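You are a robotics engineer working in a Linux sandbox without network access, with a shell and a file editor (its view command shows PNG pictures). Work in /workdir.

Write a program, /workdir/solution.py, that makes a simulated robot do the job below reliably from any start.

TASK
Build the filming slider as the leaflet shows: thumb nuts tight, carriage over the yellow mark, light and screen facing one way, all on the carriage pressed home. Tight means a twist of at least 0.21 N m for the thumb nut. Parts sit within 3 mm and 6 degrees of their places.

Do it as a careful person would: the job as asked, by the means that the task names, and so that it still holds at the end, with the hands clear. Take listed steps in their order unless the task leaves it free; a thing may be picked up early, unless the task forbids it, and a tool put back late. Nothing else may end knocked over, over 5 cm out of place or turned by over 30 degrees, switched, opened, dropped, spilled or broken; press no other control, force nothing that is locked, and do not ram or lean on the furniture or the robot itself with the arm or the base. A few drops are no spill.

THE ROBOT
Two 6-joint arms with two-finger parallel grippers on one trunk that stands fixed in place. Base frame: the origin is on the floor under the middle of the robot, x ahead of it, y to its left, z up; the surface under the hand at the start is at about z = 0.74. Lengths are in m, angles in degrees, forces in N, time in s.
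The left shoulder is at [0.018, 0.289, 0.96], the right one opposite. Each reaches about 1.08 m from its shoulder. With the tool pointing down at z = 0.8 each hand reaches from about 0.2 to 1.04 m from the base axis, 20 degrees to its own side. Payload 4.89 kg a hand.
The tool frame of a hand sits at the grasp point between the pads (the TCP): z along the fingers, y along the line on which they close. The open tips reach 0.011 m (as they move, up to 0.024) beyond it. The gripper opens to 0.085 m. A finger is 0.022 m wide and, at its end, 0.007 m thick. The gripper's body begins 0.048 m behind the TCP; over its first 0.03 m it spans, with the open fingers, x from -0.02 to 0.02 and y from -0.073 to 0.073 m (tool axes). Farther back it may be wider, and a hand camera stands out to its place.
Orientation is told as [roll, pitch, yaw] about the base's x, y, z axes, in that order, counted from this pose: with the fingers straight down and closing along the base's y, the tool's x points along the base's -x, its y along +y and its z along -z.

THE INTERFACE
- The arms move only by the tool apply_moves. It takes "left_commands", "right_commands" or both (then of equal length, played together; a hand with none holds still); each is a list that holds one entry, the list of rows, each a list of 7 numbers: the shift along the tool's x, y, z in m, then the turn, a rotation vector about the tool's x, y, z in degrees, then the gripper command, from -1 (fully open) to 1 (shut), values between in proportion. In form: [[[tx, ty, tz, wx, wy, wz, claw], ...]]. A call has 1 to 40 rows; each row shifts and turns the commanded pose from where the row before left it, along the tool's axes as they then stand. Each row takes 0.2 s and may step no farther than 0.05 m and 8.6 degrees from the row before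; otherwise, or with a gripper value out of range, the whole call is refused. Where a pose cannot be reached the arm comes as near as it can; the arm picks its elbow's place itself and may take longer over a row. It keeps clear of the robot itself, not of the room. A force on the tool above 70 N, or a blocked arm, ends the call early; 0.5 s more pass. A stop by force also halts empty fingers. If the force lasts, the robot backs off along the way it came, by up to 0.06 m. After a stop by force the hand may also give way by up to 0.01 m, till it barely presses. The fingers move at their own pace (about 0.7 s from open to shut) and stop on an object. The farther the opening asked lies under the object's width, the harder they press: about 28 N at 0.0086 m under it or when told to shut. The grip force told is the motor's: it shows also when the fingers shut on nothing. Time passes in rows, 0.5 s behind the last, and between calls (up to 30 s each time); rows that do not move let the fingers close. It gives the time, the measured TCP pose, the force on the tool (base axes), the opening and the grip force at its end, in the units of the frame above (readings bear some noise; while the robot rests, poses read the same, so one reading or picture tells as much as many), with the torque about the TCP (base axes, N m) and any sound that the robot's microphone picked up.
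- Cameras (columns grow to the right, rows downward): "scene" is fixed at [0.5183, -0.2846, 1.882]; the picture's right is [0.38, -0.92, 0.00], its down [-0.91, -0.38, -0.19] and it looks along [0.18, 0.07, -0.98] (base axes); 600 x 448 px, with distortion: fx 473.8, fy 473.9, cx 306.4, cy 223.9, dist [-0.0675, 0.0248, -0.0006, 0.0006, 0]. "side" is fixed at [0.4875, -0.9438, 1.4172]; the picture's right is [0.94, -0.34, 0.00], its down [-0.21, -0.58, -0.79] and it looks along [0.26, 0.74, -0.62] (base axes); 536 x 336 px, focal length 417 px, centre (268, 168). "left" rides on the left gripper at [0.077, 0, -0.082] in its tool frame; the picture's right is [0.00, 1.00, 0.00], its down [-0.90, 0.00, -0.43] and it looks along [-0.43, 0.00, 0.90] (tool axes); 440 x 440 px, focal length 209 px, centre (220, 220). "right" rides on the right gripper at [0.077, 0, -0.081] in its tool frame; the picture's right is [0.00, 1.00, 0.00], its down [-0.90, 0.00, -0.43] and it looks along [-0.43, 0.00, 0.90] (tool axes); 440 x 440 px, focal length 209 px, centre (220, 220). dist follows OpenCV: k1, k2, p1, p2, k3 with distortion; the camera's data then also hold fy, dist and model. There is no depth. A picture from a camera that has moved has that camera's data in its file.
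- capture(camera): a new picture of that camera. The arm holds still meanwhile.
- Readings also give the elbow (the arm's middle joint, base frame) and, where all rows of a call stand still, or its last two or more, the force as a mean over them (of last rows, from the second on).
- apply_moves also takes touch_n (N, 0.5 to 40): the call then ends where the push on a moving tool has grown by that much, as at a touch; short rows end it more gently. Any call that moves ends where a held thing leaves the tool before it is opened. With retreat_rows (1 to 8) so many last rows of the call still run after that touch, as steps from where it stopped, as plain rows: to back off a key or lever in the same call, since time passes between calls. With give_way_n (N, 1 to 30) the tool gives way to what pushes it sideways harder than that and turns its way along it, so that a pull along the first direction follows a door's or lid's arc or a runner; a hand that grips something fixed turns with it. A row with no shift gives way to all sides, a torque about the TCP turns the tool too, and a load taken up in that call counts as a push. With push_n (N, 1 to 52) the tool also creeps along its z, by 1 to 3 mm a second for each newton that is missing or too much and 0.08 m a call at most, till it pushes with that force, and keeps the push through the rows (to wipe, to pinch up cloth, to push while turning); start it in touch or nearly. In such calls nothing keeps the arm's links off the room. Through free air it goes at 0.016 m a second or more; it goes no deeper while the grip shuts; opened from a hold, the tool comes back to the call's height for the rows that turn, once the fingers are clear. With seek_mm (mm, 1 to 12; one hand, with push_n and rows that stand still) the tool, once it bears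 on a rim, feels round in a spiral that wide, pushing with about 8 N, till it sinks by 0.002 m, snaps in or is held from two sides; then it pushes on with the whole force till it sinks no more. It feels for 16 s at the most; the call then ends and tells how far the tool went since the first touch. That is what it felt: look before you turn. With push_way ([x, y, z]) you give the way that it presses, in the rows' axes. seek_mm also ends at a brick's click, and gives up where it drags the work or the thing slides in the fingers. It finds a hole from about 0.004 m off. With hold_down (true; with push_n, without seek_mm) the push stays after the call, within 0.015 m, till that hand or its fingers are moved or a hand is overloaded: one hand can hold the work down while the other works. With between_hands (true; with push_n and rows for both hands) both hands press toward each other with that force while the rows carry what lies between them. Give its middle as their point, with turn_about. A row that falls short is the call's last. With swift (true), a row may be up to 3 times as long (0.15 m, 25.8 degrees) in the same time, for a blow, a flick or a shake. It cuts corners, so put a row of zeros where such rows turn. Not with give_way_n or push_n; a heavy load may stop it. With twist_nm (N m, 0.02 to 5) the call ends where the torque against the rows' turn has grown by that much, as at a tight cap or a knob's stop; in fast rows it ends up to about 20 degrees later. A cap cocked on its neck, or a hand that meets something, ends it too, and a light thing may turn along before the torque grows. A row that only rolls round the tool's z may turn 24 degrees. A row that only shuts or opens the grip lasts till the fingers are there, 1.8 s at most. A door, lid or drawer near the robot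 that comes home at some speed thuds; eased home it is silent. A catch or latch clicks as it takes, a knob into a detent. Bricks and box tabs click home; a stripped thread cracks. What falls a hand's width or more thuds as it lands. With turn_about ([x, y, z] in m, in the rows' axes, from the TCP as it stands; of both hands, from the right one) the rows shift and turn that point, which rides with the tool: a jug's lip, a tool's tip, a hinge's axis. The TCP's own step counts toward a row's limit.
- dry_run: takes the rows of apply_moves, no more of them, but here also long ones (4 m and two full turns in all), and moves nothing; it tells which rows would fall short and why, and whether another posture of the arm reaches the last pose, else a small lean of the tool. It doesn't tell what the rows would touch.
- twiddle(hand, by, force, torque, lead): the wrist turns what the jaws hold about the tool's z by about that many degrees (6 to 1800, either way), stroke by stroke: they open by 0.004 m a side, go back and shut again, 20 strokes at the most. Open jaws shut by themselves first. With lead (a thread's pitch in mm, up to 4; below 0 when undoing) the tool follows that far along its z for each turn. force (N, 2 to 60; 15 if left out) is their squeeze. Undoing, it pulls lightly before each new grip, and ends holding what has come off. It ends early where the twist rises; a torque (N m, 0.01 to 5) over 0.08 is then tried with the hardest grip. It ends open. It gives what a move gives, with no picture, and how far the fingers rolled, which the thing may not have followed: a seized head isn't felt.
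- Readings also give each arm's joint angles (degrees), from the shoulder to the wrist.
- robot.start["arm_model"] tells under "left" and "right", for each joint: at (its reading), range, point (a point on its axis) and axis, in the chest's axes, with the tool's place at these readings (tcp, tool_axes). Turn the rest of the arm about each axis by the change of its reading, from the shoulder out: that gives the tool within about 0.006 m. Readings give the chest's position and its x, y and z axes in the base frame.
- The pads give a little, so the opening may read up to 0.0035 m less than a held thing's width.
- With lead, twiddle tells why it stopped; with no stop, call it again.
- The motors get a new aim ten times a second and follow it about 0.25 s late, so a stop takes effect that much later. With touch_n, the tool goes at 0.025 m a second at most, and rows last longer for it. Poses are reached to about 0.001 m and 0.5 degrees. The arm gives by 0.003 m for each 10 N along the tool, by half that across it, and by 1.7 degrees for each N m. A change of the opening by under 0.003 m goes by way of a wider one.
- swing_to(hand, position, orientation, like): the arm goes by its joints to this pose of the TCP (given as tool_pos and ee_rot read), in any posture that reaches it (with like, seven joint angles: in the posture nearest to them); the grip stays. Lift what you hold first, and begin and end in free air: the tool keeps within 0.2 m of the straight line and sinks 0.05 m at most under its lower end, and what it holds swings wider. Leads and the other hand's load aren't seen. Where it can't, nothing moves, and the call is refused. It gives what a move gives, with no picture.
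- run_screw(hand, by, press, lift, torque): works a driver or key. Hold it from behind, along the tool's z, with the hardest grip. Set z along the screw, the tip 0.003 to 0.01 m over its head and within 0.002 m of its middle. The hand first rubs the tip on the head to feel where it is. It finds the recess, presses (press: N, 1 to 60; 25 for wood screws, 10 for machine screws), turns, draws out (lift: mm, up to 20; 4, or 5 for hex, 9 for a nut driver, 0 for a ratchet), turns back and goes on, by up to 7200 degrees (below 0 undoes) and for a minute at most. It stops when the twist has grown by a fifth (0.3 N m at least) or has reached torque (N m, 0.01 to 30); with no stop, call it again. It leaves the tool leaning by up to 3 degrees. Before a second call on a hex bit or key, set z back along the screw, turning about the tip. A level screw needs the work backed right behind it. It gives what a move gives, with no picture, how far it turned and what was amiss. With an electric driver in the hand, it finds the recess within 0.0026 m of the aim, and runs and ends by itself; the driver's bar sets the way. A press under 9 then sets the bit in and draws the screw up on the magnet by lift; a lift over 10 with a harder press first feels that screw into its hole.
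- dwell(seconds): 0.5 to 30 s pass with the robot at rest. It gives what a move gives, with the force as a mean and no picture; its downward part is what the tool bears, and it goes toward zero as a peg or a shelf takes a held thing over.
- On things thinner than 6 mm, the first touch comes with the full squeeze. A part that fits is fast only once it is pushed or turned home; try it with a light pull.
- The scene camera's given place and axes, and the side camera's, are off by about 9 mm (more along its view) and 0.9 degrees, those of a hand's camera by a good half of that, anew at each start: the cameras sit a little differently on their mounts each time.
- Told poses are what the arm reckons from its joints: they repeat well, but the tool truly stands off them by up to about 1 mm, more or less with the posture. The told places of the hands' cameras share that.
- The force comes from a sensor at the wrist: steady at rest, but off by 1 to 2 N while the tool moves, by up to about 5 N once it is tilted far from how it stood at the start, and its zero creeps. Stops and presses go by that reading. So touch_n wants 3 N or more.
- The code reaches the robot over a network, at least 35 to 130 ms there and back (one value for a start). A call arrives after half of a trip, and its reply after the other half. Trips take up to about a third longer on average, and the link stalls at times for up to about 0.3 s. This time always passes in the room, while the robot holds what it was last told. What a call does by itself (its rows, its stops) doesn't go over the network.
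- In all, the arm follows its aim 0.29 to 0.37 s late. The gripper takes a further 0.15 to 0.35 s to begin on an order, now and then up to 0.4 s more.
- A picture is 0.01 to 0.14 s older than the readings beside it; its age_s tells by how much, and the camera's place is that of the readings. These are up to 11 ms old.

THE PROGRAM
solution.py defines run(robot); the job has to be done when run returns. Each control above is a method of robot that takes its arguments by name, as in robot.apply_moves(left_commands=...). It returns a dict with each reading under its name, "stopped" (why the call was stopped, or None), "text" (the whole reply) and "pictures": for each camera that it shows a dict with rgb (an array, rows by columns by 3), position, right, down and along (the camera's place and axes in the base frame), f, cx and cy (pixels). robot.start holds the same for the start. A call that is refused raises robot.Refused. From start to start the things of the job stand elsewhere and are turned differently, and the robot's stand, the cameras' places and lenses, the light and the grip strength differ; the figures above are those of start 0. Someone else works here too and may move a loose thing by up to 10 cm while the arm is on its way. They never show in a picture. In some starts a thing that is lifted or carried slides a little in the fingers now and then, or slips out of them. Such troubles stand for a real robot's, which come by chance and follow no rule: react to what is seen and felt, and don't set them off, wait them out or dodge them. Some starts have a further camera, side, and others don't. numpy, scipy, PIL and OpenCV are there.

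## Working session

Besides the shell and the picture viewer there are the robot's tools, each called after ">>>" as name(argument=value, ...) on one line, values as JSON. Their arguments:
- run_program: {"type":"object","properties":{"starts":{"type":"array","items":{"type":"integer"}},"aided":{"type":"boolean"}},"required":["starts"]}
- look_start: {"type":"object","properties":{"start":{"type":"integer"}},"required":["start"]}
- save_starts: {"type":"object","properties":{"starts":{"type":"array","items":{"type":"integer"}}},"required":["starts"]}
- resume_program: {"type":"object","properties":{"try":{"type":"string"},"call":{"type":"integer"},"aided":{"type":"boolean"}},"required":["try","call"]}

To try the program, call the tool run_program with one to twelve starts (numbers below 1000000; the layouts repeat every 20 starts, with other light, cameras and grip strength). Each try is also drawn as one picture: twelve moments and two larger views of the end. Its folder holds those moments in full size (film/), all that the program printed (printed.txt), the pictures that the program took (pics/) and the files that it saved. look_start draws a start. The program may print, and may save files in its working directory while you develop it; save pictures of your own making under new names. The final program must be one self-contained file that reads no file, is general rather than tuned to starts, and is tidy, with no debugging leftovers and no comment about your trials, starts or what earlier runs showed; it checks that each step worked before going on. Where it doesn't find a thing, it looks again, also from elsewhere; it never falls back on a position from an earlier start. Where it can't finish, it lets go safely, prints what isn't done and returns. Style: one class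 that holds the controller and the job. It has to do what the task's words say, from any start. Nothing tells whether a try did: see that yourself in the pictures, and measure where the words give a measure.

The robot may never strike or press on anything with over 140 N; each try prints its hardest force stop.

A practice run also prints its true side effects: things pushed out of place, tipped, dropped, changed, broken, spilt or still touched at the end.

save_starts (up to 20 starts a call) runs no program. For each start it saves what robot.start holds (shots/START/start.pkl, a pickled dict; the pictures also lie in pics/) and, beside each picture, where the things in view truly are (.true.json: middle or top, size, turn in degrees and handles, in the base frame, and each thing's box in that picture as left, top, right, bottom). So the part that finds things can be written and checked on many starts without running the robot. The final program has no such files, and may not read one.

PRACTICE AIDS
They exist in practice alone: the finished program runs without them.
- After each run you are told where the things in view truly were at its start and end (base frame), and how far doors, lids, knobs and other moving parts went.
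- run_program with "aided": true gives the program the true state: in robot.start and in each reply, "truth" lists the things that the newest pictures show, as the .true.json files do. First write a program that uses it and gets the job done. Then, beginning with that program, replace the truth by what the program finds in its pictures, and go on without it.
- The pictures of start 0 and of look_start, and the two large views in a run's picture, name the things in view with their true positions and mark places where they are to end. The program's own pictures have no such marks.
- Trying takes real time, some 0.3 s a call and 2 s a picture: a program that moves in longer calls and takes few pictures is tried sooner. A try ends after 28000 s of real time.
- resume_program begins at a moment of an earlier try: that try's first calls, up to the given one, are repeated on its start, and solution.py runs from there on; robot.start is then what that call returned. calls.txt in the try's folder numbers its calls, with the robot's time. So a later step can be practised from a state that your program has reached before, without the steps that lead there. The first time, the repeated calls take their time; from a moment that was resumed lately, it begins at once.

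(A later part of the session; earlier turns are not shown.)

View /workdir/runs/009_start3/film.png

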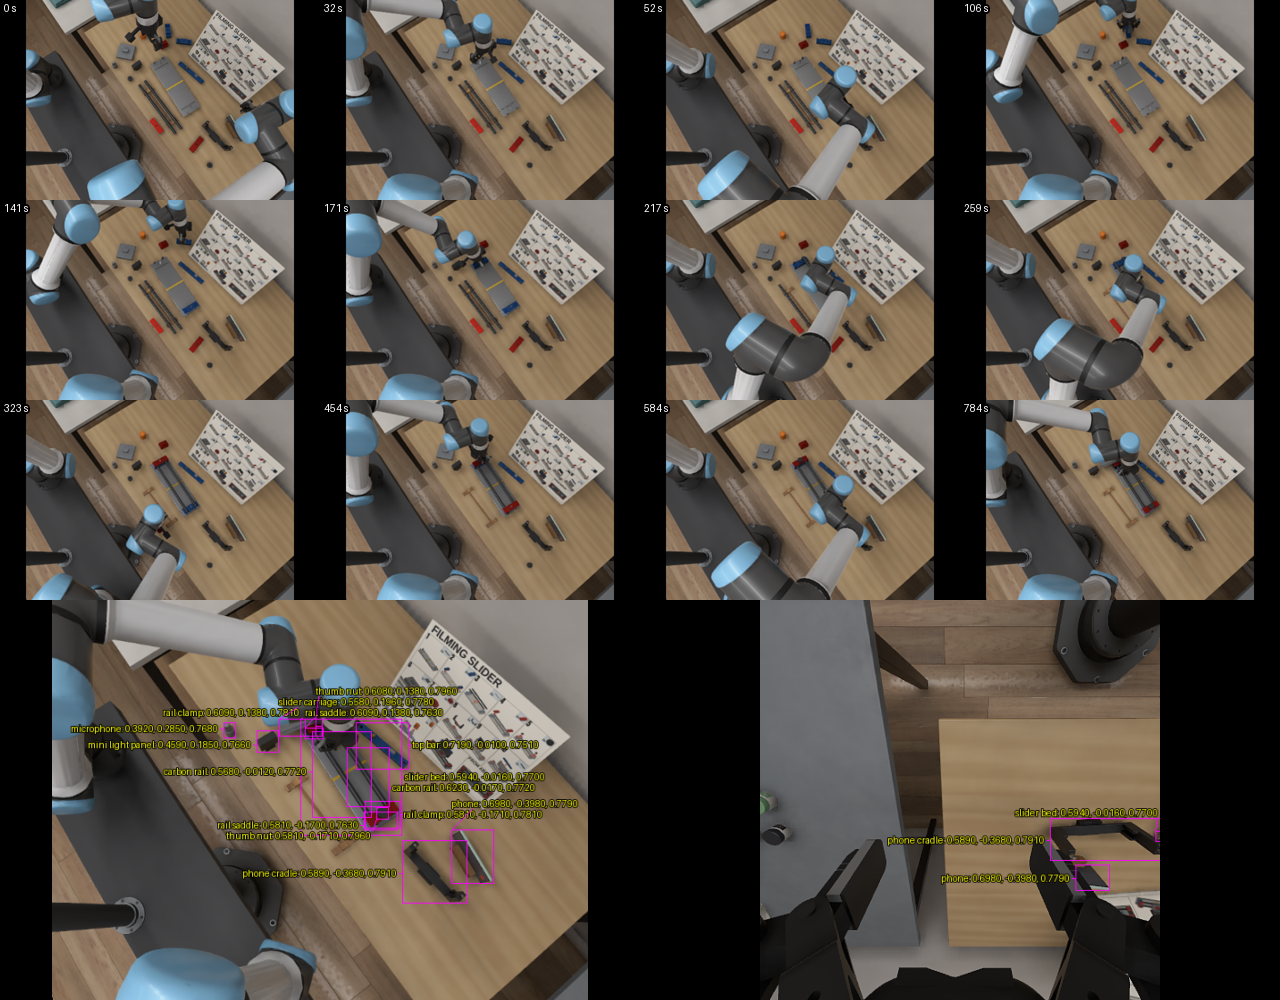

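```bash
cd /workdir && wc -l src/*.py && cat src/a_geom.py src/b_kinds.py
```

```text
  193 src/a_geom.py
   86 src/b_kinds.py
  321 src/c_vision.py
  277 src/d_class.py
  268 src/e_job.py
   71 src/z_dev.py
    8 src/z_dev1.py
   28 src/z_exp.py
 1252 total
"""Builds the filming slider with two arms.

Every part is described by a few boxes and cylinders.  These shapes are fitted to the edges in the
hand cameras' pictures: to calibrate the cameras, to find the parts on the table, to see how a part
sits in the fingers and to see where it has to go.  Parts are set down by touch, pressed or screwed
home, and looked at again before the next step.  Lengths are in metres unless a shape gives them in
millimetres; poses are 4 x 4 matrices in the base frame.
"""
from functools import lru_cache
from types import SimpleNamespace as Record

import cv2
import numpy as np
from numpy.linalg import inv, norm
from scipy.spatial.transform import Rotation

MM = 0.001
DEG = np.pi / 180
HANDS = ("left", "right")


# ------------------------------------------------------------------------------------ poses

def pose(x=0.0, y=0.0, z=0.0, yaw=0.0):
    """An upright pose, turned by yaw degrees about z."""
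    return twist([x, y, z, 0, 0, yaw * DEG])


def twist(step):
    """The pose of a shift and a rotation vector."""
    T = np.eye(4)
    T[:3, :3] = cv2.Rodrigues(np.array(step[3:], float))[0]
    T[:3, 3] = step[:3]
    return T


def untwist(T):
    return np.r_[T[:3, 3], Rotation.from_matrix(T[:3, :3]).as_rotvec()]


def carry(T, points):
    return np.asarray(points) @ T[:3, :3].T + T[:3, 3]


def shifted(T, x=0.0, y=0.0, z=0.0):
    """T moved along the base axes."""
    T = T.copy()
    T[:3, 3] += (x, y, z)
    return T


def yaw_of(T):
    return np.arctan2(T[1, 0], T[0, 0]) / DEG


def tilt_of(T):
    return np.arccos(np.clip(T[2, 2], -1, 1)) / DEG


def hand_pose(position, yaw=0.0, lean=0.0):
    """A tool pose with the fingers down, leaning by degrees away from the camera's side."""
    return pose(*position, yaw) @ twist([0, 0, 0, 0, (180 - lean) * DEG, 0])


def hand_angles(T):
    """The yaw and the lean of a tool pose."""
    return np.arctan2(-T[0, 1], T[1, 1]) / DEG, np.arctan2(-T[2, 0], -T[2, 2]) / DEG


def wrap(angle, period=360.0):
    return (angle + period / 2) % period - period / 2


# ----------------------------------------------------------------------------------- shapes

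def box(length, width, low, high, x=0.0, y=0.0):
    """A box, given in millimetres, as its lowest and highest corner."""
    return MM * np.array([[x - length / 2, y - width / 2, low], [x + length / 2, y + width / 2, high]])


def rod(diameter, low, high, x=0.0, y=0.0, axis=2):
    """A cylinder along an axis, given in millimetres; x and y place it on the two following axes."""
    order = [(axis + 1) % 3, (axis + 2) % 3, axis]
    return Record(r=diameter * MM / 2, low=low * MM, high=high * MM, at=MM * np.array([x, y]), order=order)


def rim(cylinder, height, count):
    """Points round a cylinder and the tangents there."""
    angle = (np.arange(count) + 0.5) * 2 * np.pi / count
    ring = np.c_[np.cos(angle), np.sin(angle)]
    points, tangents = np.zeros((2, count, 3))
    points[:, cylinder.order] = np.c_[cylinder.at + cylinder.r * ring, np.full(count, height)]
    tangents[:, cylinder.order[:2]] = np.c_[-ring[:, 1], ring[:, 0]]
    return points, tangents


def stroke(start, end):
    """Points along a straight edge and the tangents there."""
    length = norm(end - start)
    count = int(np.clip(length / 0.00153, 2, 12 + length / 0.0053))
    points = start + np.outer((np.arange(count) + 0.5) / count, end - start)
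    return points, np.tile((end - start) / length, (count, 1))


def inside(shape, points, margin=0.0):
    """Which points lie in the shape, grown by the margin."""
    found = np.zeros(len(points), bool)
    for low, high in shape.boxes:
        found |= ((points > low - margin) & (points < high + margin)).all(1)
    for c in shape.rods:
        q = points[:, c.order]
        found |= ((norm(q[:, :2] - c.at, axis=1) < c.r + margin)
                  & (q[:, 2] > c.low - margin) & (q[:, 2] < c.high + margin))
    return found


def make_shape(boxes=(), rods=(), holes=(), lines=()):
    """A union of boxes and cylinders with its edges; holes and lines are drawn on its surface."""
    shape = Record(boxes=list(boxes), rods=list(rods), hulls=[])
    edges = []
    probe = 0.00021
    for corners in boxes:
        shape.hulls.append(np.array([[x, y, z] for x in corners[:, 0] for y in corners[:, 1] for z in corners[:, 2]]))
        for axis in range(3):
            u, v = np.eye(3)[[(axis + 1) % 3, (axis + 2) % 3]]
            for i in (0, 1):
                for j in (0, 1):
                    start, end = (corners[i] * u + corners[j] * v + corners[k] * np.eye(3)[axis] for k in (0, 1))
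                    points, tangents = stroke(start, end)
                    solid = sum(inside(shape, points + probe * (a * u + b * v)).astype(int)
                                for a in (-1, 1) for b in (-1, 1))
                    edges.append((points[solid % 2 == 1], tangents[solid % 2 == 1]))
    for c in rods:
        shape.hulls.append(np.vstack([rim(c, height, 16)[0] for height in (c.low, c.high)]))
        edges += [rim(c, height, int(12 + c.r / 0.00053)) for height in (c.low, c.high)]
    edges += [rim(c, c.high, 20) for c in holes]
    edges += [stroke(MM * np.array(start, float), MM * np.array(end, float)) for start, end in lines]
    shape.points, shape.tangents = (np.vstack(column) for column in zip(*edges))
    corners = np.vstack(shape.hulls or [shape.points])
    shape.low, shape.high = corners.min(0), corners.max(0)
    shape.middle = (shape.low + shape.high) / 2
    shape.radius = norm(shape.high - shape.middle)
    flanks = [stroke(*ends)[0] for c in rods for ends in zip(rim(c, c.low, 8)[0], rim(c, c.high, 8)[0])]
    shape.probes = np.vstack([shape.points[::3], corners] + [points[::2] for points in flanks])
    return shape


def hides(shape, points, eye, margin=-0.00015):
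    """Which points the shape, grown by the margin, hides from the eye."""
    ray = eye - points
    ray[np.abs(ray) < 1e-9] = 1e-9
    hidden = np.zeros(len(points), bool)
    for low, high in shape.boxes:
        a, b = (low - margin - points) / ray, (high + margin - points) / ray
        hidden |= np.maximum(np.minimum(a, b).max(1), 0) < np.minimum(np.maximum(a, b).min(1), 1)
    for c in shape.rods:
        q, d = points[:, c.order], ray[:, c.order]
        offset = q[:, :2] - c.at
        square = (d[:, :2] ** 2).sum(1)
        nearest = -(offset * d[:, :2]).sum(1) / square
        half = np.sqrt(np.maximum(nearest ** 2 - ((offset ** 2).sum(1) - (c.r + margin) ** 2) / square, 0))
        a, b = (c.low - margin - q[:, 2]) / d[:, 2], (c.high + margin - q[:, 2]) / d[:, 2]
        enter = np.maximum(np.maximum(nearest - half, np.minimum(a, b)), 0)
        hidden |= enter < np.minimum(np.minimum(nearest + half, np.maximum(a, b)), 1)
    return hidden


def edges_from(shape, eye):
    """The shape's edges, with the flanks of its cylinders as the eye sees them."""
    edges = [(shape.points, shape.tangents)]
    for c in shape.rods:
        offset = eye[c.order[:2]] - c.at
        if norm(offset) > 1.2 * c.r:
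            for side in (-1, 1):
                angle = np.arctan2(offset[1], offset[0]) + side * np.arccos(c.r / norm(offset))
                ends = np.zeros((2, 3))
                ends[:, c.order[:2]] = c.at + c.r * np.array([np.cos(angle), np.sin(angle)])
                ends[:, c.order[2]] = c.low, c.high
                edges.append(stroke(*ends))
    return (np.vstack(column) for column in zip(*edges))


def touching(shape, T, other, other_T, margin):
    """Whether two shapes come within the margin of each other."""
    for a, b, relative in ((shape, other, inv(other_T) @ T), (other, shape, inv(T) @ other_T)):
        middle = carry(relative, a.middle)
        if norm(middle - np.clip(middle, b.low, b.high)) > a.radius + 2 * margin:
            return False
        points = carry(relative, a.probes)
        points = points[((points > b.low - margin) & (points < b.high + margin)).all(1)]
        if len(points) and inside(b, points, margin).any():
            return True
    return False


# ------------------------------------------------------------------------------------ the kit

def kind(colour, period, grips=(), **geometry):
    """A kind of thing.  Its origin is the middle of its underside and x runs along the slider.

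    period is the turn after which it looks the same (0 if it is round).
    """
    return Record(colour=colour, period=period, grips=grips, shape=make_shape(**geometry))


def pinch(yaw, width, tip, aside=0, lean=0):
    """A grip: the tool's yaw and lean against the thing; in millimetres the width there, the height of
    the fingertips and their offset toward the camera."""
    return Record(yaw=yaw, width=width * MM, tip=tip * MM, aside=aside * MM, lean=lean)


SIDES = (-1, 1)
KINDS = {
    "bed": kind("plain", 180,
                boxes=[box(356, 109.4, 3.5, 12.2)] + [box(2.6, 90, 12.2, 14.8, x=137.3 * s) for s in SIDES]
                + [box(6, 12, 12.2, 34, x=174.3 * s, y=28 * t) for s in SIDES for t in SIDES],
                rods=[rod(5.3, 12.2, 60.3, x=155 * s) for s in SIDES],
                lines=[((4 * s, -54, 12.3), (4 * s, 54, 12.3)) for s in SIDES]),
    "saddle": kind("blue", 180, [pinch(90, 30, 6)],
                   boxes=[box(30, 90.4, 0, 12), box(30, 40, 12, 19.8)]
                   + [box(30, 8.4, 12, 19.4, y=41 * s) for s in SIDES],
                   holes=[rod(7.4, 0, 19.8)]),
    "rail": kind("plain", 180, [pinch(0, 15, 2.5)], rods=[rod(14.4, -169, 169, y=7.5, axis=0)]),
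    "clamp": kind("red", 180, [pinch(90, 30, 2.5)],
                  boxes=[box(30, 90, 4, 12.2), box(30, 39, 0, 4)] + [box(30, 8.2, 0, 4, y=40.9 * s) for s in SIDES],
                  holes=[rod(7.4, 0, 12.2)]),
    "nut": kind("plain", 0, [pinch(0, 27.5, 5)], rods=[rod(27.5, 0, 16.6)], holes=[rod(6.3, 0, 16.6)]),
    "carriage": kind("plain", 180, [pinch(0, 20, 19.5), pinch(90, 32, 19.5)],
                     boxes=[box(95.4, 91.4, 8.6, 17.2), box(31.8, 20, 17.2, 28.5), box(95.4, 40, 0, 8.6)]
                     + [box(95.4, 9, 0, 8.6, y=41.2 * s) for s in SIDES]),
    "riser": kind("red", 180, [pinch(0, 36, 6), pinch(90, 50, 6)], boxes=[box(49.7, 36, 0, 23.5), box(31.8, 19.8, 23.5, 35)]),
    "cradle": kind("plain", 180, [pinch(0, 36, 3, 9, -8)],
                   boxes=[box(49.6, 35.6, 0, 13), box(175.5, 23.6, 13, 19)]
                   + [box(13, 23.6, 19, 92, x=81.25 * s) for s in SIDES],
                   rods=[rod(7.6, 92, 101.5, x=81 * s) for s in SIDES]),
    "phone": kind("plain", 360, [pinch(0, 8, 48)], boxes=[box(146, 7.8, 0, 70.4)]),
    "bar": kind("blue", 360, [pinch(0, 24, 2)],
                boxes=[box(179.8, 23.9, 0, 11), box(18, 10.3, 11, 22.2, x=-35)], rods=[rod(8.6, 11, 23, x=35)],
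                holes=[rod(9, 0, 11, x=81 * s) for s in SIDES]),
    "light": kind("plain", 360, [pinch(0, 22, 28), pinch(90, 56, 28)], boxes=[box(31.5, 26, 0, 13), box(55.4, 21.4, 13, 52)]),
    "microphone": kind("plain", 0, [pinch(0, 18, 31)], rods=[rod(27.8, 0, 25.2), rod(17.9, 25.2, 55)]),
    "windscreen": kind("orange", 0, [pinch(0, 34, 14)], rods=[rod(33.8, 0, 39)]),
    "rack": kind(None, 180, boxes=[box(200, 14, 0, 4)] + [box(20, 68, 0, 12, x=107 * s) for s in SIDES]),
    "stand": kind(None, 180, boxes=[box(85, 21, 0, 19.2, y=14.6 * s) for s in SIDES]),
    "leaflet": kind("paper", 360, boxes=[box(426, 307, -4, 0, y=153.5)]),
    "prop": kind(None, 360, boxes=[box(426, 180 - 25 * k, 0, 44 * k, y=90 + 12.5 * k) for k in range(1, 7)]),
}
LEAFLET_SLOPE = twist([0, 0, 0, 60 * DEG, 0, 0])
PALE_SIDE = {"phone": 1, "light": -1}
HOLDER_HEIGHT = {"rail": 0.004, "phone": 0.004}


def fingertip(opening):
    """How far the fingertips reach beyond the TCP at an opening."""
    return 0.024 - 0.06 + np.sqrt(0.06 ** 2 - (opening / 2 - 0.005) ** 2)


@lru_cache(maxsize=None)
def gripper_shape(opening_mm):
    """The fingers and the palm in the tool's frame."""
    half, tip = opening_mm / 2, fingertip(opening_mm * MM) / MM
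    boxes = [box(44, 76, -92, -64), box(36, 40, -64, -51)]
    for near, far, width, low, high in ((half, half + 7.5, 22, tip - 38, tip),
                                        (half + 7.5, half + 14, 15, tip - 38, tip - 6),
                                        (half, half + 18, 28, tip - 50, tip - 36),
                                        (half + 18, half + 30, 28, tip - 56, tip - 41),
                                        (0.7 * half + 2, 0.65 * half + 46, 39, -60, tip - 50),
                                        (0.3 * half + 4, 0.27 * half + 62, 39, -92, -60)):
        boxes += [box(width, far - near, low, high, y=s * (near + far) / 2) for s in SIDES]
    return make_shape(boxes)


HAND_BODY = make_shape([box(32, 26, -113, -81, x=82), box(26, 32, -118, -81, x=-41), box(36, 12, -122, -102, x=50)],
                       [rod(76, -200, -92)])
FINGER_LINES = (((11, 49.2, 7), (11, 49.2, -22)), ((11, 44.1, 7), (11, 44.1, -22)), ((11, 44, 7.6), (11, 48.5, 7.6)),
                ((7, 42.3, 10), (-7, 42.3, 10)), ((-11, 42.6, 6), (-11, 42.6, -20)),
                ((11, 44.6, -26.5), (11, 48.8, -26.5)))
FINGER_EDGES = make_shape(lines=[np.array(line) * (1, s, 1) for line in FINGER_LINES for s in SIDES])
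SIGHT = np.array([-0.37, 0, 0.93])
```

```bash
cd /workdir && cat src/c_vision.py
```

```text
# ----------------------------------------------------------------------------------- pictures

def ramp(value, zero, one):
    return np.clip((value - zero) / (one - zero), 0, 1)


def project(view, points):
    """Pixels and depths of points in the base frame."""
    q = carry(inv(view.camera), points)
    depth = np.maximum(q[..., 2:], 0.005)
    return view.centre + view.f * q[..., :2] / depth, q[..., 2]


def on_plane(view, pixels, height):
    """Where the rays through pixels meet a level plane."""
    pixels = np.asarray(pixels, float)
    ray = np.concatenate([(pixels - view.centre) / view.f, np.ones_like(pixels[..., :1])], -1) @ view.camera[:3, :3].T
    return view.camera[:3, 3] + ray * (height - view.camera[2, 3]) / np.minimum(ray[..., 2:], -1e-3)


def silhouette(view, shape, T, size=None, origin=(0, 0)):
    """The mask of a shape in a view, or in a window of it."""
    mask = np.zeros(view.rgb.shape[:2] if size is None else size, np.uint8)
    for hull in shape.hulls:
        pixels, depth = project(view, carry(T, hull))
        if depth.min() > 0.005:
            corners = cv2.convexHull(np.round((pixels - origin) * 8).astype(np.int32))
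            cv2.fillConvexPoly(mask, corners, 255, cv2.LINE_8, 3)
    return mask > 0


def grow(mask, pixels):
    return cv2.dilate(mask.astype(np.uint8), cv2.getStructuringElement(cv2.MORPH_ELLIPSE, (2 * pixels + 1,) * 2)) > 0


def edge_channels(rgb):
    """Brightness and two colour differences, in which edges are sought."""
    level = 60 * (rgb.astype(np.float32) / 90) ** 1.5
    red, green, blue = cv2.split(level)
    return cv2.merge([(red + green + blue) / 3, 0.7 * (red - blue), 0.7 * (green - (red + blue) / 2)])


def tints(rgb):
    """Red against green, green against blue and the brightness, all as logarithms."""
    red, green, blue = cv2.split(np.log(cv2.GaussianBlur(rgb.astype(np.float32), (0, 0), 0.6) + 8))
    return np.dstack([red - green, green - blue, green])


def table_tint(tint, mask):
    """The tint of the table: the commonest warm colour among the masked pixels."""
    pixels = tint[mask][::3]
    warm = pixels[(pixels[:, 1] > 0.12) & (pixels[:, 1] < 0.55) & (np.abs(pixels[:, 0] - 0.15) < 0.3)]
    if len(warm) < 300:
        return None
    middle = np.median(warm, 0)
    for spread in (0.08, 0.05, 0.03):
        near = warm[norm((warm - middle) * (1, 1, 0.15), axis=1) < spread]
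        middle = near.mean(0) if len(near) else middle
    return middle


def colour_maps(tint):
    """How surely each pixel has each colour, from its tint against the table's."""
    red, yellow, bright = np.moveaxis(tint, 2, 0)
    blue = ramp(red, -0.25, -0.5) * ramp(yellow, -0.2, -0.4)
    grey = ramp(red + yellow, -0.08, -0.26)
    dark = ramp(bright, -0.5, -0.9) * ramp(red, 0.12, 0.04)
    return {"blue": blue,
            "red": ramp(red, 0.25, 0.65) * ramp(yellow, 0.45, 0.25),
            "orange": ramp(red, 0.12, 0.28) * ramp(yellow, 0.25, 0.5),
            "yellow": ramp(red, 0.25, 0.15) * ramp(yellow, 0.15, 0.4),
            "plain": np.maximum(grey, dark) * (1 - blue),
            "pale": ramp(bright, -0.6, -0.3),
            "paper": ramp(red + yellow, -0.1, -0.22) * ramp(bright, 0.0, 0.2) * (1 - blue)}


def visible_edges(view, thing, things):
    """The thing's edge points that the view shows: in the base frame, as pixels, and their normals."""
    eye = view.camera[:3, 3]
    local_eye = carry(inv(thing.pose), eye)
    points, tangents = edges_from(thing.shape, local_eye)
    seen = ~hides(thing.shape, points, local_eye)
    points, tangents = carry(thing.pose, points[seen]), tangents[seen] @ thing.pose[:3, :3].T
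    pixels, depth = project(view, points)
    along = project(view, points + 1e-4 * tangents)[0] - pixels
    length = norm(along, axis=1)
    seen = ((depth > 0.02) & (pixels > 4).all(1) & (pixels < np.array(view.rgb.shape[1::-1]) - 5).all(1)
            & (length * depth > 0.25e-4 * view.f))
    blockers = [] if thing.shape is FINGER_EDGES else [(view.gripper, view.tool, 0.0008)]
    blockers += [(other.shape, other.pose, -0.0002) for other in things if other is not thing]
    for shape, T, margin in blockers:
        ray, middle = points[seen] - eye, carry(T, shape.middle) - eye
        if (norm(np.cross(ray, middle), axis=1) < shape.radius * norm(ray, axis=1)).any():
            seen[seen] = ~hides(shape, carry(inv(T), points[seen]), carry(inv(T), eye), margin)
    along = along[seen] / length[seen, None]
    return points[seen], pixels[seen], np.c_[-along[:, 1], along[:, 0]]


def nearest_edges(view, pixels, normals, reach):
    """How far along each normal the picture has an edge, and how surely."""
    steps = np.arange(-reach - 1, reach + 1.01, 0.5)
    profile = 0
    for aside in (-1, 0, 1):
        at = (pixels + aside * normals[:, ::-1] * (-1, 1))[:, None] + steps[:, None] * normals[:, None]
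        profile = profile + cv2.remap(view.channels, at.astype(np.float32), None, cv2.INTER_CUBIC,
                                      borderMode=cv2.BORDER_REPLICATE) / 3
    slope, steps = norm(profile[:, 2:] - profile[:, :-2], axis=2), steps[1:-1]
    peak = (slope[:, 1:-1] >= slope[:, 2:]) & (slope[:, 1:-1] > slope[:, :-2])
    merit = peak * np.minimum(slope[:, 1:-1], 25) * np.exp(-0.5 * (steps[1:-1] / (0.6 * reach)) ** 2)
    best, rows = merit.argmax(1) + 1, np.arange(len(pixels))
    before, top, after = slope[rows, best - 1], slope[rows, best], slope[rows, best + 1]
    offset = steps[best] + 0.5 * np.clip(0.5 * (before - after) / np.minimum(before - 2 * top + after, -1e-6), -1, 1)
    return offset, ramp(top, 2, 12) * (merit.max(1) > 0)


def edge_terms(view, thing, things, reach):
    """For each visible edge point: its place, pixels gained per metre moved, pixels to go, and its weight."""
    points, pixels, normals = visible_edges(view, thing, things)
    offset, sure = nearest_edges(view, pixels, normals, reach) if len(points) else np.zeros((2, 0))
    q = carry(inv(view.camera), points)
    pull = view.f / q[:, 2:] * np.c_[normals, -(normals * q[:, :2]).sum(1) / q[:, 2]]
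    weight = sure / (1 + (offset / (0.3 * reach)) ** 2) ** 2 / 1.2 ** 2
    return points, pull @ view.camera[:3, :3].T, offset, weight


def leverage(frame, points, pull):
    """Pixels gained by each shift and turn along a frame's axes."""
    local = pull @ frame[:3, :3]
    return np.c_[local, np.cross(carry(inv(frame), points), local)]


def best_step(terms, sigma, total):
    """The weighted least-squares step for (jacobian, offset, weight) terms, held back by the expected errors."""
    jacobian, offset, weight = (np.concatenate(column) for column in zip(*terms))
    jacobian = jacobian * sigma
    normal = jacobian.T @ (jacobian * weight[:, None]) + np.eye(len(sigma))
    return sigma * np.linalg.solve(normal, jacobian.T @ (weight * offset) - total / sigma)


def fit(views, things, others, shift, turn, frame=None, reaches=(5, 4, 3, 2, 2)):
    """Moves things as one till their edges lie on those of the views; the others may hide them.

    shift and turn are the expected errors, in millimetres and degrees, along the frame's axes.
    """
    frame = pose(*things[0].pose[:3, 3]) if frame is None else frame
    sigma = np.maximum(np.r_[np.broadcast_to(shift, 3) * MM, np.broadcast_to(turn, 3) * DEG], 1e-8)
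    total = np.zeros(6)
    for reach in reaches:
        terms = [edge_terms(view, thing, others, reach) for view in views for thing in things]
        step = best_step([(leverage(frame, *term[:2]), *term[2:]) for term in terms], sigma, total)
        total += step
        motion = frame @ twist(step) @ inv(frame)
        frame = motion @ frame
        for thing in things:
            thing.pose = motion @ thing.pose


def rough_mount(views):
    """A camera's shift from its told place, judged by the fingertips, which stand still in its pictures."""
    view = views[0]
    picture = cv2.GaussianBlur(np.median([each.channels[..., 0] for each in views], 0), (0, 0), 1.2)
    strength = np.sqrt(np.hypot(*np.gradient(picture)))
    shifts = MM * np.mgrid[-16:17, -16:17, -26:27:2].reshape(3, -1).T
    q = carry(inv(view.told) @ view.tool, FINGER_EDGES.points) - shifts[:, None]
    pixels = np.clip(np.round(view.centre + view.f * q[..., :2] / q[..., 2:]), 0, min(picture.shape) - 1).astype(int)
    return pose(*shifts[strength[pixels[..., 1], pixels[..., 0]].sum(1).argmax()])


def fit_mounts(views, bed, mounts, reaches):
    """Fits the cameras' places on the hands and the bed's pose to the edges of the bed and the open fingers."""
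    sigma = np.r_[np.tile([0.005] * 3 + [0.7 * DEG] * 3, 2), 0.008, 0.008, 0.002, 1e-8, 1e-8, 2 * DEG]
    for reach in reaches:
        terms = []
        for view in views:
            for thing in (bed, Record(shape=FINGER_EDGES, pose=view.tool)):
                points, pull, offset, weight = edge_terms(view, thing, [], reach)
                jacobian = np.zeros((len(points), 3, 6))
                jacobian[:, HANDS.index(view.hand)] = -leverage(view.camera, points, pull)
                jacobian[:, 2] = leverage(bed.pose, points, pull) * (thing is bed)
                terms.append((jacobian.reshape(-1, 18), offset, weight))
        steps = [twist(step) for step in best_step(terms, sigma, np.zeros(18)).reshape(3, 6)]
        bed.pose = bed.pose @ steps[2]
        for hand, step in zip(HANDS, steps):
            mounts[hand] = mounts[hand] @ step
        for view in views:
            view.camera = view.told @ mounts[view.hand]


def edge_match(view, thing, things):
    """The share of the thing's visible edge points that lie on an edge of the picture, and their count."""
    points, pixels, normals = visible_edges(view, thing, things)
    if len(points) < 4:
        return 0.0, len(points)
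    offset, sure = nearest_edges(view, pixels, normals, 2)
    return float(np.mean(ramp(sure, 0, 0.5) * ramp(np.abs(offset), 1.3, 0.6))), len(points)


def colour_of(view, thing):
    if thing.name == "bed":
        return np.maximum(view.colours["plain"], view.colours["yellow"])
    return view.colours[thing.colour]


def colour_match(view, thing, things=()):
    """How well the thing's colour fills its silhouette and ends there, and the share of it in view."""
    mask = silhouette(view, thing.shape, thing.pose)
    pixels = project(view, carry(thing.pose, np.vstack(thing.shape.hulls)))[0]
    if mask.sum() < 20:
        return 0.0, 0.0
    usable = view.open.copy()
    for other in things:
        if other is not thing and norm(other.pose[:3, 3] - thing.pose[:3, 3]) < 0.4:
            usable &= ~grow(silhouette(view, other.shape, other.pose), 1)
    framed = np.prod(np.ptp(np.clip(pixels, 0, mask.shape[::-1]), axis=0) / np.ptp(pixels, axis=0))
    inner, outer = mask & usable, grow(mask, 2 + int(0.1 * mask.sum() ** 0.5)) & ~mask & usable
    if inner.sum() < 20 or outer.sum() < 10:
        return 0.0, 0.0
    colour = colour_of(view, thing)
    return float(colour[inner].mean() - colour[outer].mean()), float(framed * inner.sum() / mask.sum())


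def best_match(view, thing, colour, seed, yaws, slack, rest):
    """The best pose near a seed point among some yaws, found by sliding the silhouette over a colour map."""
    best = (-1.0, None)
    for yaw in yaws:
        T = pose(yaw=yaw) @ rest
        T = shifted(T, *(seed[:2] - carry(T, thing.shape.middle)[:2]))
        pixels, depth = project(view, carry(T, np.vstack(thing.shape.hulls)))
        if depth.min() < 0.02 or np.ptp(pixels, axis=0).max() > 900:
            continue
        origin = np.floor(pixels.min(0)).astype(int) - 8
        size = np.ceil(pixels.max(0)).astype(int) + 8 - origin
        mask = silhouette(view, thing.shape, T, tuple(size[::-1]), origin)
        ring = grow(mask, min(2 + int(0.1 * mask.sum() ** 0.5), 7)) & ~mask
        template = (mask / mask.sum() - ring / ring.sum()).astype(np.float32)
        window = cv2.warpAffine(colour, np.float32([[1, 0, slack - origin[0]], [0, 1, slack - origin[1]]]),
                                tuple(int(n) for n in size + 2 * slack), flags=cv2.INTER_NEAREST)
        _, score, _, at = cv2.minMaxLoc(cv2.matchTemplate(window, template, cv2.TM_CCORR))
        if score > best[0]:
            middle = carry(T, thing.shape.middle)
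            moved = on_plane(view, project(view, middle)[0] + at - slack, middle[2])
            best = (score, shifted(T, *(moved - middle)))
    return best


def candidates(view, thing, rest, ignore=()):
    """Poses at which the view may show the thing, lying as rest tells; ignore lists known things."""
    usable = view.open.copy()
    for other in ignore:
        usable &= ~grow(silhouette(view, other.shape, other.pose), 2)
    colour = colour_of(view, thing)
    signed = ((colour - 0.5) * usable).astype(np.float32)
    height = carry(rest, thing.shape.middle)[2]
    extent = np.sort(thing.shape.high - thing.shape.low)
    blobs = cv2.morphologyEx(((colour > 0.5) & usable).astype(np.uint8), cv2.MORPH_CLOSE, np.ones((3, 3), np.uint8))
    _, _, stats, centres = cv2.connectedComponentsWithStats(blobs)
    period = thing.period if tilt_of(rest) < 1 else 360
    turn = np.clip(0.3 / thing.shape.radius, 3, 15)
    found = []
    for (_, _, width, tall, area), centre in zip(stats[1:], centres[1:]):
        seed = on_plane(view, centre, height)
        scale = view.f / max(project(view, seed)[1], 0.01)
        if scale < 250 or not 0.2 * extent[2] * extent[0] < area / scale ** 2 < 3 * extent[2] * extent[1] + 0.04:
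            continue
        slack = int(max(6, (max(width, tall) - 0.6 * extent[2] * scale) / 2))
        score, T = best_match(view, thing, signed, seed, np.arange(0, period or 1, 2 * turn), slack, rest)
        if score > 0.25:
            first = yaw_of(T @ inv(rest))
            yaws = first + turn * np.array([-1, -0.5, 0, 0.5, 1]) if period else [0]
            score, T = best_match(view, thing, signed, carry(T, thing.shape.middle), yaws, 6, rest)
            if score > 0.4:
                found.append((score, T))
    return sorted(found, key=lambda pair: -pair[0])


def new_thing(name, T=None):
    k = KINDS[name]
    return Record(name=name, shape=k.shape, colour=k.colour, period=k.period, pose=T, support=None, place=None)


def leaflet_pose(views, bed):
    """Where the leaflet leans behind the bed: its border is paper, and what lies round it is not."""
    border = np.vstack([np.linspace((-200, 0), (200, 0), 15)] + [np.linspace((213 * s, 10), (213 * s, 130), 7)
                                                                  for s in SIDES])
    inward = np.array([(0, 7)] * 15 + [(-7 * s, 0) for s in SIDES for _ in range(7)])
    points = carry(LEAFLET_SLOPE, MM * np.c_[np.vstack([border + inward, border - inward]), np.zeros(2 * len(border))])
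    shifts = MM * np.mgrid[-240:241:8, 100:361:7, 0:1].reshape(3, -1).T
    best = (-np.inf, None)
    for yaw in range(-20, 21, 2):
        score = 0
        for view in views:
            paper = np.where(view.open, view.colours["paper"], np.nan).astype(np.float32)
            pixels = project(view, carry(bed.pose, carry(pose(yaw=yaw), points) + shifts[:, None]))[0]
            seen = cv2.remap(paper, pixels.astype(np.float32), None, cv2.INTER_NEAREST, borderValue=np.nan)
            score = score + np.nansum(seen[:, :len(border)] - seen[:, len(border):], 1)
        best = max(best, (score.max(), bed.pose @ pose(*shifts[score.argmax()], yaw)), key=lambda pair: pair[0])
    return best


def facing(views, thing, things):
    """Above 0 if the views show the thing's pale face where its pose has it, below 0 if on the other side."""
    low, high = thing.shape.boxes[-1]
    vote = 0.0
    for view in views:
        eye = view.camera[:3, 3]
        side = np.sign(carry(inv(thing.pose), eye)[1])
        points = carry(thing.pose, [[x * high[0], side * high[1], low[2] + z * (high[2] - low[2])]
                                    for x in np.linspace(-0.5, 0.5, 5) for z in (0.45, 0.6, 0.75)])
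        sight = eye - points.mean(0)
        square = abs(sight @ thing.pose[:3, 1]) / norm(sight)
        pixels = np.round(project(view, points)[0]).astype(int)
        seen = (pixels >= 0).all(1) & (pixels < view.open.shape[::-1]).all(1)
        for other in things:
            if other is not thing:
                seen &= ~hides(other.shape, carry(inv(other.pose), points), carry(inv(other.pose), eye))
        column, row = pixels[seen].T
        pale = (2 * view.colours["pale"][row, column] - 1) * view.open[row, column]
        vote += ramp(square, 0.2, 0.5) * side * PALE_SIDE[thing.name] * pale.sum() / len(points)
    return vote
```

```bash
cd /workdir && cat src/d_class.py
```

```text
# ------------------------------------------------------------------------------------ the job

SIDE = {"left": 1, "right": -1}
FULL_OPENING = 0.085
GAP = 0.011
KIT = ("rail", "rail", "cradle", "phone", "carriage", "bar", "saddle", "saddle", "clamp", "clamp", "riser",
       "windscreen", "light", "microphone", "nut", "nut")
# The leaflet's steps: the part, what it goes on, where on that, and how far it slides on; in millimetres.
STEPS = (("saddle", "bed", (155, 0, 12.2), 48), ("saddle", "bed", (-155, 0, 12.2), 48),
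         ("rail", "bed", (0, 28, 24.2), 10), ("rail", "bed", (0, -28, 24.2), 10),
         ("clamp", "bed", (-155, 0, 35), 25.3), ("clamp", "bed", (155, 0, 35), 25.3),
         ("nut", "bed", (-155, 0, 47), 13.3), ("nut", "bed", (155, 0, 47), 13.3),
         ("carriage", "bed", (0, 0, 30.5), 8.6), ("riser", "carriage", (0, 0, 17.3), 11.2),
         ("cradle", "riser", (0, 0, 23.6), 11.4), ("phone", "cradle", (0, 0, 19), 82.5),
         ("bar", "cradle", (0, 0, 92), 9.5), ("light", "bar", (-35, 0, 11), 11.2),
         ("microphone", "bar", (35, 0, 11), 12), ("windscreen", "microphone", (0, 0, 25.2), 30))


class Trouble(Exception):
    """A step did not work."""


class SliderBuilder:
    """Drives the two arms and builds the slider."""

    def __init__(self, robot):
        self.robot = robot
        self.state = robot.start
        self.arms = {hand: self.measure_arm(robot.start, hand) for hand in HANDS}
        self.claw = {hand: -1.0 for hand in HANDS}
        self.mounts = {hand: np.eye(4) for hand in HANDS}
        self.tint = {hand: None for hand in HANDS}
        self.held = {hand: None for hand in HANDS}
        self.table = 0.74
        self.things = []
        self.bed = new_thing("bed")
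        self.built = [self.bed]

    # ---- readings and plain moves

    def act(self, control, **arguments):
        """Uses one of the robot's controls and lets held things follow their hands."""
        self.state = getattr(self.robot, control)(**arguments)
        for hand, held in self.held.items():
            if held:
                held.thing.pose = self.tool(hand) @ held.seat
        return self.state

    def tool(self, hand):
        T = np.eye(4)
        T[:3, :3] = Rotation.from_euler("xyz", self.state[hand + "_ee_rot"], degrees=True).as_matrix() * (-1, 1, -1)
        T[:3, 3] = self.state[hand + "_tool_pos"]
        return T

    def opening(self, hand):
        return float(np.clip(self.state[hand + "_grip_width"], 0, FULL_OPENING))

    def rows(self, hand, poses, step):
        """Rows that lead from the present pose through the given ones."""
        rows, here = [], self.tool(hand)
        for goal in poses:
            turn = untwist(inv(here) @ goal)[3:]
            shift = goal[:3, 3] - here[:3, 3]
            count = int(max(1, np.ceil(norm(shift) / step), np.ceil(norm(turn) / (8.5 * DEG))))
            for k in range(count):
                axes = here[:3, :3] @ twist(np.r_[0, 0, 0, turn * k / count])[:3, :3]
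                rows.append([*map(float, np.r_[shift @ axes, turn / DEG] / count), self.claw[hand]])
            here = goal
        return rows

    def still(self, hand, count):
        return [[0.0] * 6 + [self.claw[hand]]] * count

    def play(self, hand, rows, **options):
        """Runs rows and tells why they were stopped, if they were."""
        for first in range(0, len(rows), 40):
            if self.act("apply_moves", **{hand + "_commands": [rows[first:first + 40]]}, **options)["stopped"]:
                break
        return self.state["stopped"]

    def move(self, hand, *poses, step=0.03, rest=0, **options):
        return self.play(hand, self.rows(hand, poses, step) + self.still(hand, rest), **options)

    def set_opening(self, hand, opening):
        self.claw[hand] = float(np.clip(1 - 2 * opening / FULL_OPENING, -1, 1))

    def grip(self, hand, opening):
        """Brings the fingers to an opening, or as far as they get."""
        self.set_opening(hand, opening)
        self.play(hand, self.still(hand, 2))

    # ---- reach and room

    @staticmethod
    def measure_arm(start, hand):
        """The shoulder's place and the links' lengths, from the arm's model."""
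        model = start["arm_model"][hand]
        base, _, _, elbow, wrist, hinge, flange = np.array(model["point"])
        across = np.array(model["axis"][1])
        centre = flange + np.dot(hinge - flange, model["axis"][6]) * np.array(model["axis"][6])

        def length(link):
            return norm(link - across * (link @ across))

        return Record(shoulder=base + start["chest position"], upper=length(elbow - base), fore=length(wrist - elbow),
                      offset=abs((hinge - base) @ across), wrist=norm(centre - hinge),
                      hand=norm(centre - model["tcp"]))

    def posture(self, hand, T):
        """For a tool pose: the reach left, the last joint's angle, and points along wrist and forearm."""
        arm = self.arms[hand]
        centre = T[:3, 3] - arm.hand * T[:3, 2]
        out = centre - arm.shoulder
        heading = np.arctan2(out[1], out[0]) + SIDE[hand] * np.arcsin(min(arm.offset / norm(out[:2]), 1))
        across = np.array([-np.sin(heading), np.cos(heading), 0])
        ahead = np.cross(T[:3, 2], across)
        ahead /= norm(ahead)
        hinge = centre - arm.wrist * ahead
        wrist = hinge + SIDE[hand] * arm.offset * across
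        span = norm(wrist - arm.shoulder)
        along = (wrist - arm.shoulder) / span
        part = (span ** 2 + arm.upper ** 2 - arm.fore ** 2) / (2 * span)
        elbow = arm.shoulder + part * along + np.sqrt(max(arm.upper ** 2 - part ** 2, 0)) * np.cross(along, across)
        roll = np.arccos(np.clip(-T[:3, 0] @ ahead, -1, 1)) / DEG
        links = np.vstack([np.linspace(centre, hinge, 3), np.linspace(hinge, wrist, 3), np.linspace(wrist, elbow, 7)])
        return Record(spare=arm.upper + arm.fore - span, roll=roll, links=links, heading=heading / DEG)

    def reaches(self, hand, T, spare=0.008):
        posture = self.posture(hand, T)
        return posture.spare > spare and posture.roll < 155

    def drawn_in(self, hand, T):
        """T, brought toward the shoulder till the arm reaches it."""
        inward = (self.arms[hand].shoulder - T[:3, 3])[:2]
        for _ in range(80):
            if self.posture(hand, T).spare > 0.008:
                break
            T = shifted(T, *(0.005 * inward / norm(inward)))
        return T

    def clear(self, hand, T, opening, margin, skip=(), load=None):
        """Whether hand, wrist and load keep the margin from all known things but those to skip."""
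        links = self.posture(hand, T).links
        bodies = [(gripper_shape(2 * int(np.ceil(opening / 0.002))), T, 0), (HAND_BODY, T, 0.005)]
        if load:
            bodies.append((load.thing.shape, T @ load.seat, 0))
        for thing in self.things:
            if any(thing is other for other in skip) or (load and thing is load.thing):
                continue
            room = margin + (0.008 if thing.name in ("leaflet", "prop") else 0)
            if any(touching(shape, at, thing.shape, thing.pose, room + more) for shape, at, more in bodies):
                return False
            local = carry(inv(thing.pose), links)
            if norm(local - np.clip(local, thing.shape.low, thing.shape.high), axis=1).min() < 0.062 + room:
                return False
        return True

    def crossing(self, hand, start, goal):
        """Poses between two, turning the wrist the way that its joint allows."""
        ends = []
        for T in (start, goal):
            yaw, lean = hand_angles(T)
            heading = self.posture(hand, T).heading
            ends.append(np.r_[T[:3, 3], heading + wrap(yaw - heading), lean])
        change = ends[1] - ends[0]
        count = int(np.ceil(max(norm(change[:3]) / 0.02, norm(change[3:]) / 4.1, 0.1)))
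        return [hand_pose(q[:3], *q[3:]) for q in np.linspace(*ends, count + 1)]

    def route(self, hand, goal):
        """Three clear legs to the goal: up, across and down."""
        start, load = self.tool(hand), self.held[hand]
        opening = max(self.opening(hand), FULL_OPENING * (1 - self.claw[hand]) / 2)
        lowest = max(start[2, 3], goal[2, 3])
        for margin in (0.022, 0.008):
            for height in lowest + np.arange(0, 0.32, 0.02):
                up, over = (self.drawn_in(hand, shifted(T, z=height - T[2, 3])) for T in (start, goal))
                legs = [self.crossing(hand, *ends) for ends in ((start, up), (up, over), (over, goal))]
                if all(self.clear(hand, T, opening, room, load=load)
                       for leg, room in zip((legs[1], legs[0][2:], legs[2][:-1]), (margin, 0, 0)) for T in leg):
                    return legs
        raise Trouble("no clear way for the %s hand" % hand)

    def travel(self, hand, goal):
        """Takes a hand through free air to a pose, with the other one out of its way."""
        other = HANDS[hand == "left"]
        if norm(self.tool(other)[:3, 3] - self.home(other)[:3, 3]) > 0.03:
            self.fly(other, self.home(other))
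        self.fly(hand, goal)

    def home(self, hand):
        return hand_pose([0.42, 0.66 * SIDE[hand], self.table + 0.3])

    def fly(self, hand, goal):
        poses = []
        for leg in self.route(hand, goal):
            if norm(untwist(inv(leg[0]) @ leg[-1])) > 0.002:
                poses += leg[2:-1:2] + [leg[-1]] * 2
        stop = self.move(hand, *poses, goal, step=0.045)
        if stop:
            raise Trouble("the %s arm was stopped on its way: %s" % (hand, stop))
        error = untwist(inv(self.tool(hand)) @ goal)
        if norm(error[:3]) > 0.01 or norm(error[3:]) > 3 * DEG:
            raise Trouble("the %s arm did not get there" % hand)

    # ---- looking

    def look(self, hand):
        """A picture from a hand's camera, with all that is needed to measure in it."""
        picture = self.robot.capture(camera=hand)["pictures"][hand]
        told = np.eye(4)
        told[:3, :3] = Rotation.from_matrix(np.array([picture[k] for k in ("right", "down", "along")]).T).as_matrix()
        told[:3, 3] = picture["position"]
        rgb = np.asarray(picture["rgb"])
        view = Record(hand=hand, told=told, camera=told @ self.mounts[hand], rgb=rgb, channels=edge_channels(rgb),
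                      f=picture["f"], centre=np.array([picture["cx"], picture["cy"]]) - 0.5,
                      tool=self.tool(hand), gripper=gripper_shape(round(self.opening(hand) / MM)))
        view.open = ~grow(silhouette(view, view.gripper, view.tool), 6)
        tint = tints(rgb)
        table = table_tint(tint, view.open)
        if table is not None:
            self.tint[hand] = table
        if self.tint[hand] is None:
            raise Trouble("the %s camera does not show the table" % hand)
        view.colours = colour_maps(tint - self.tint[hand])
        return view

    def viewpoint(self, hand, target, distance, yaw, lean=0):
        """A pose that the hand can take to see a point from about that distance and side."""
        for further in (0, 0.04, 0.08, 0.14):
            for turn, more in ((0, 0), (0, 12), (0, 24), (0.5, 12), (0.5, 24), (1, 24), (1, 36), (1, 48)):
                heading = self.posture(hand, hand_pose(target)).heading
                T = hand_pose([0, 0, 0], yaw + turn * wrap(heading - yaw), lean + more)
                T = shifted(T, *(target - carry(T, np.array([0.077, 0, -0.082]) + (distance + further) * SIGHT)))
                if self.reaches(hand, T) and self.clear(hand, T, FULL_OPENING, 0.022):
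                    return T
        raise Trouble("the %s hand cannot look there" % hand)

    def look_at(self, hand, target, distance, yaw, lean=0, look=True):
        self.set_opening(hand, FULL_OPENING)
        self.travel(hand, self.viewpoint(hand, np.asarray(target), distance, yaw, lean))
        return self.look(hand) if look else None

    def rating(self, views, thing):
        """How well the views that show the thing's place bear it out."""
        total = weight = 0
        for view in views:
            colour, share = colour_match(view, thing, self.things)
            if share > 0.4:
                total += share * max(colour, 0) * edge_match(view, thing, self.things)[0]
                weight += share
        return total / (weight + 0.3)

    def settle(self, views, thing, reaches=(5, 4, 3, 2, 2)):
        """Fits a thing that lies on a level surface."""
        fit(views, [thing], self.things, (5, 5, 0), (0, 0, 6 if thing.period else 0), reaches=reaches)

    def recognise(self, views, thing, rests=None):
        """Looks for a thing anywhere in the views, puts it at its best pose and gives its rating."""
        rests = rests or [pose(z=self.table + HOLDER_HEIGHT.get(thing.name, 0))]
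        others = [other for other in self.things if other is not thing]
        found = [pair for view in views for rest in rests for pair in candidates(view, thing, rest, others)]
        best, tried = (0.0, thing.pose), []
        for _, T in sorted(found, key=lambda pair: -pair[0]):
            apart = [untwist(inv(earlier) @ T) for earlier in tried]
            if len(tried) >= 8 or any(norm(d[:3]) + thing.shape.radius * norm(d[3:]) < 0.004 for d in apart):
                continue
            tried.append(T)
            for flip in (0, 180) if thing.period == 360 else (0,):
                middle = pose(*carry(T, thing.shape.middle))
                thing.pose = middle @ pose(yaw=flip) @ inv(middle) @ T
                self.settle(views, thing)
                best = max(best, (self.rating(views, thing), thing.pose), key=lambda pair: pair[0])
        thing.pose = best[1]
        return best[0]
```

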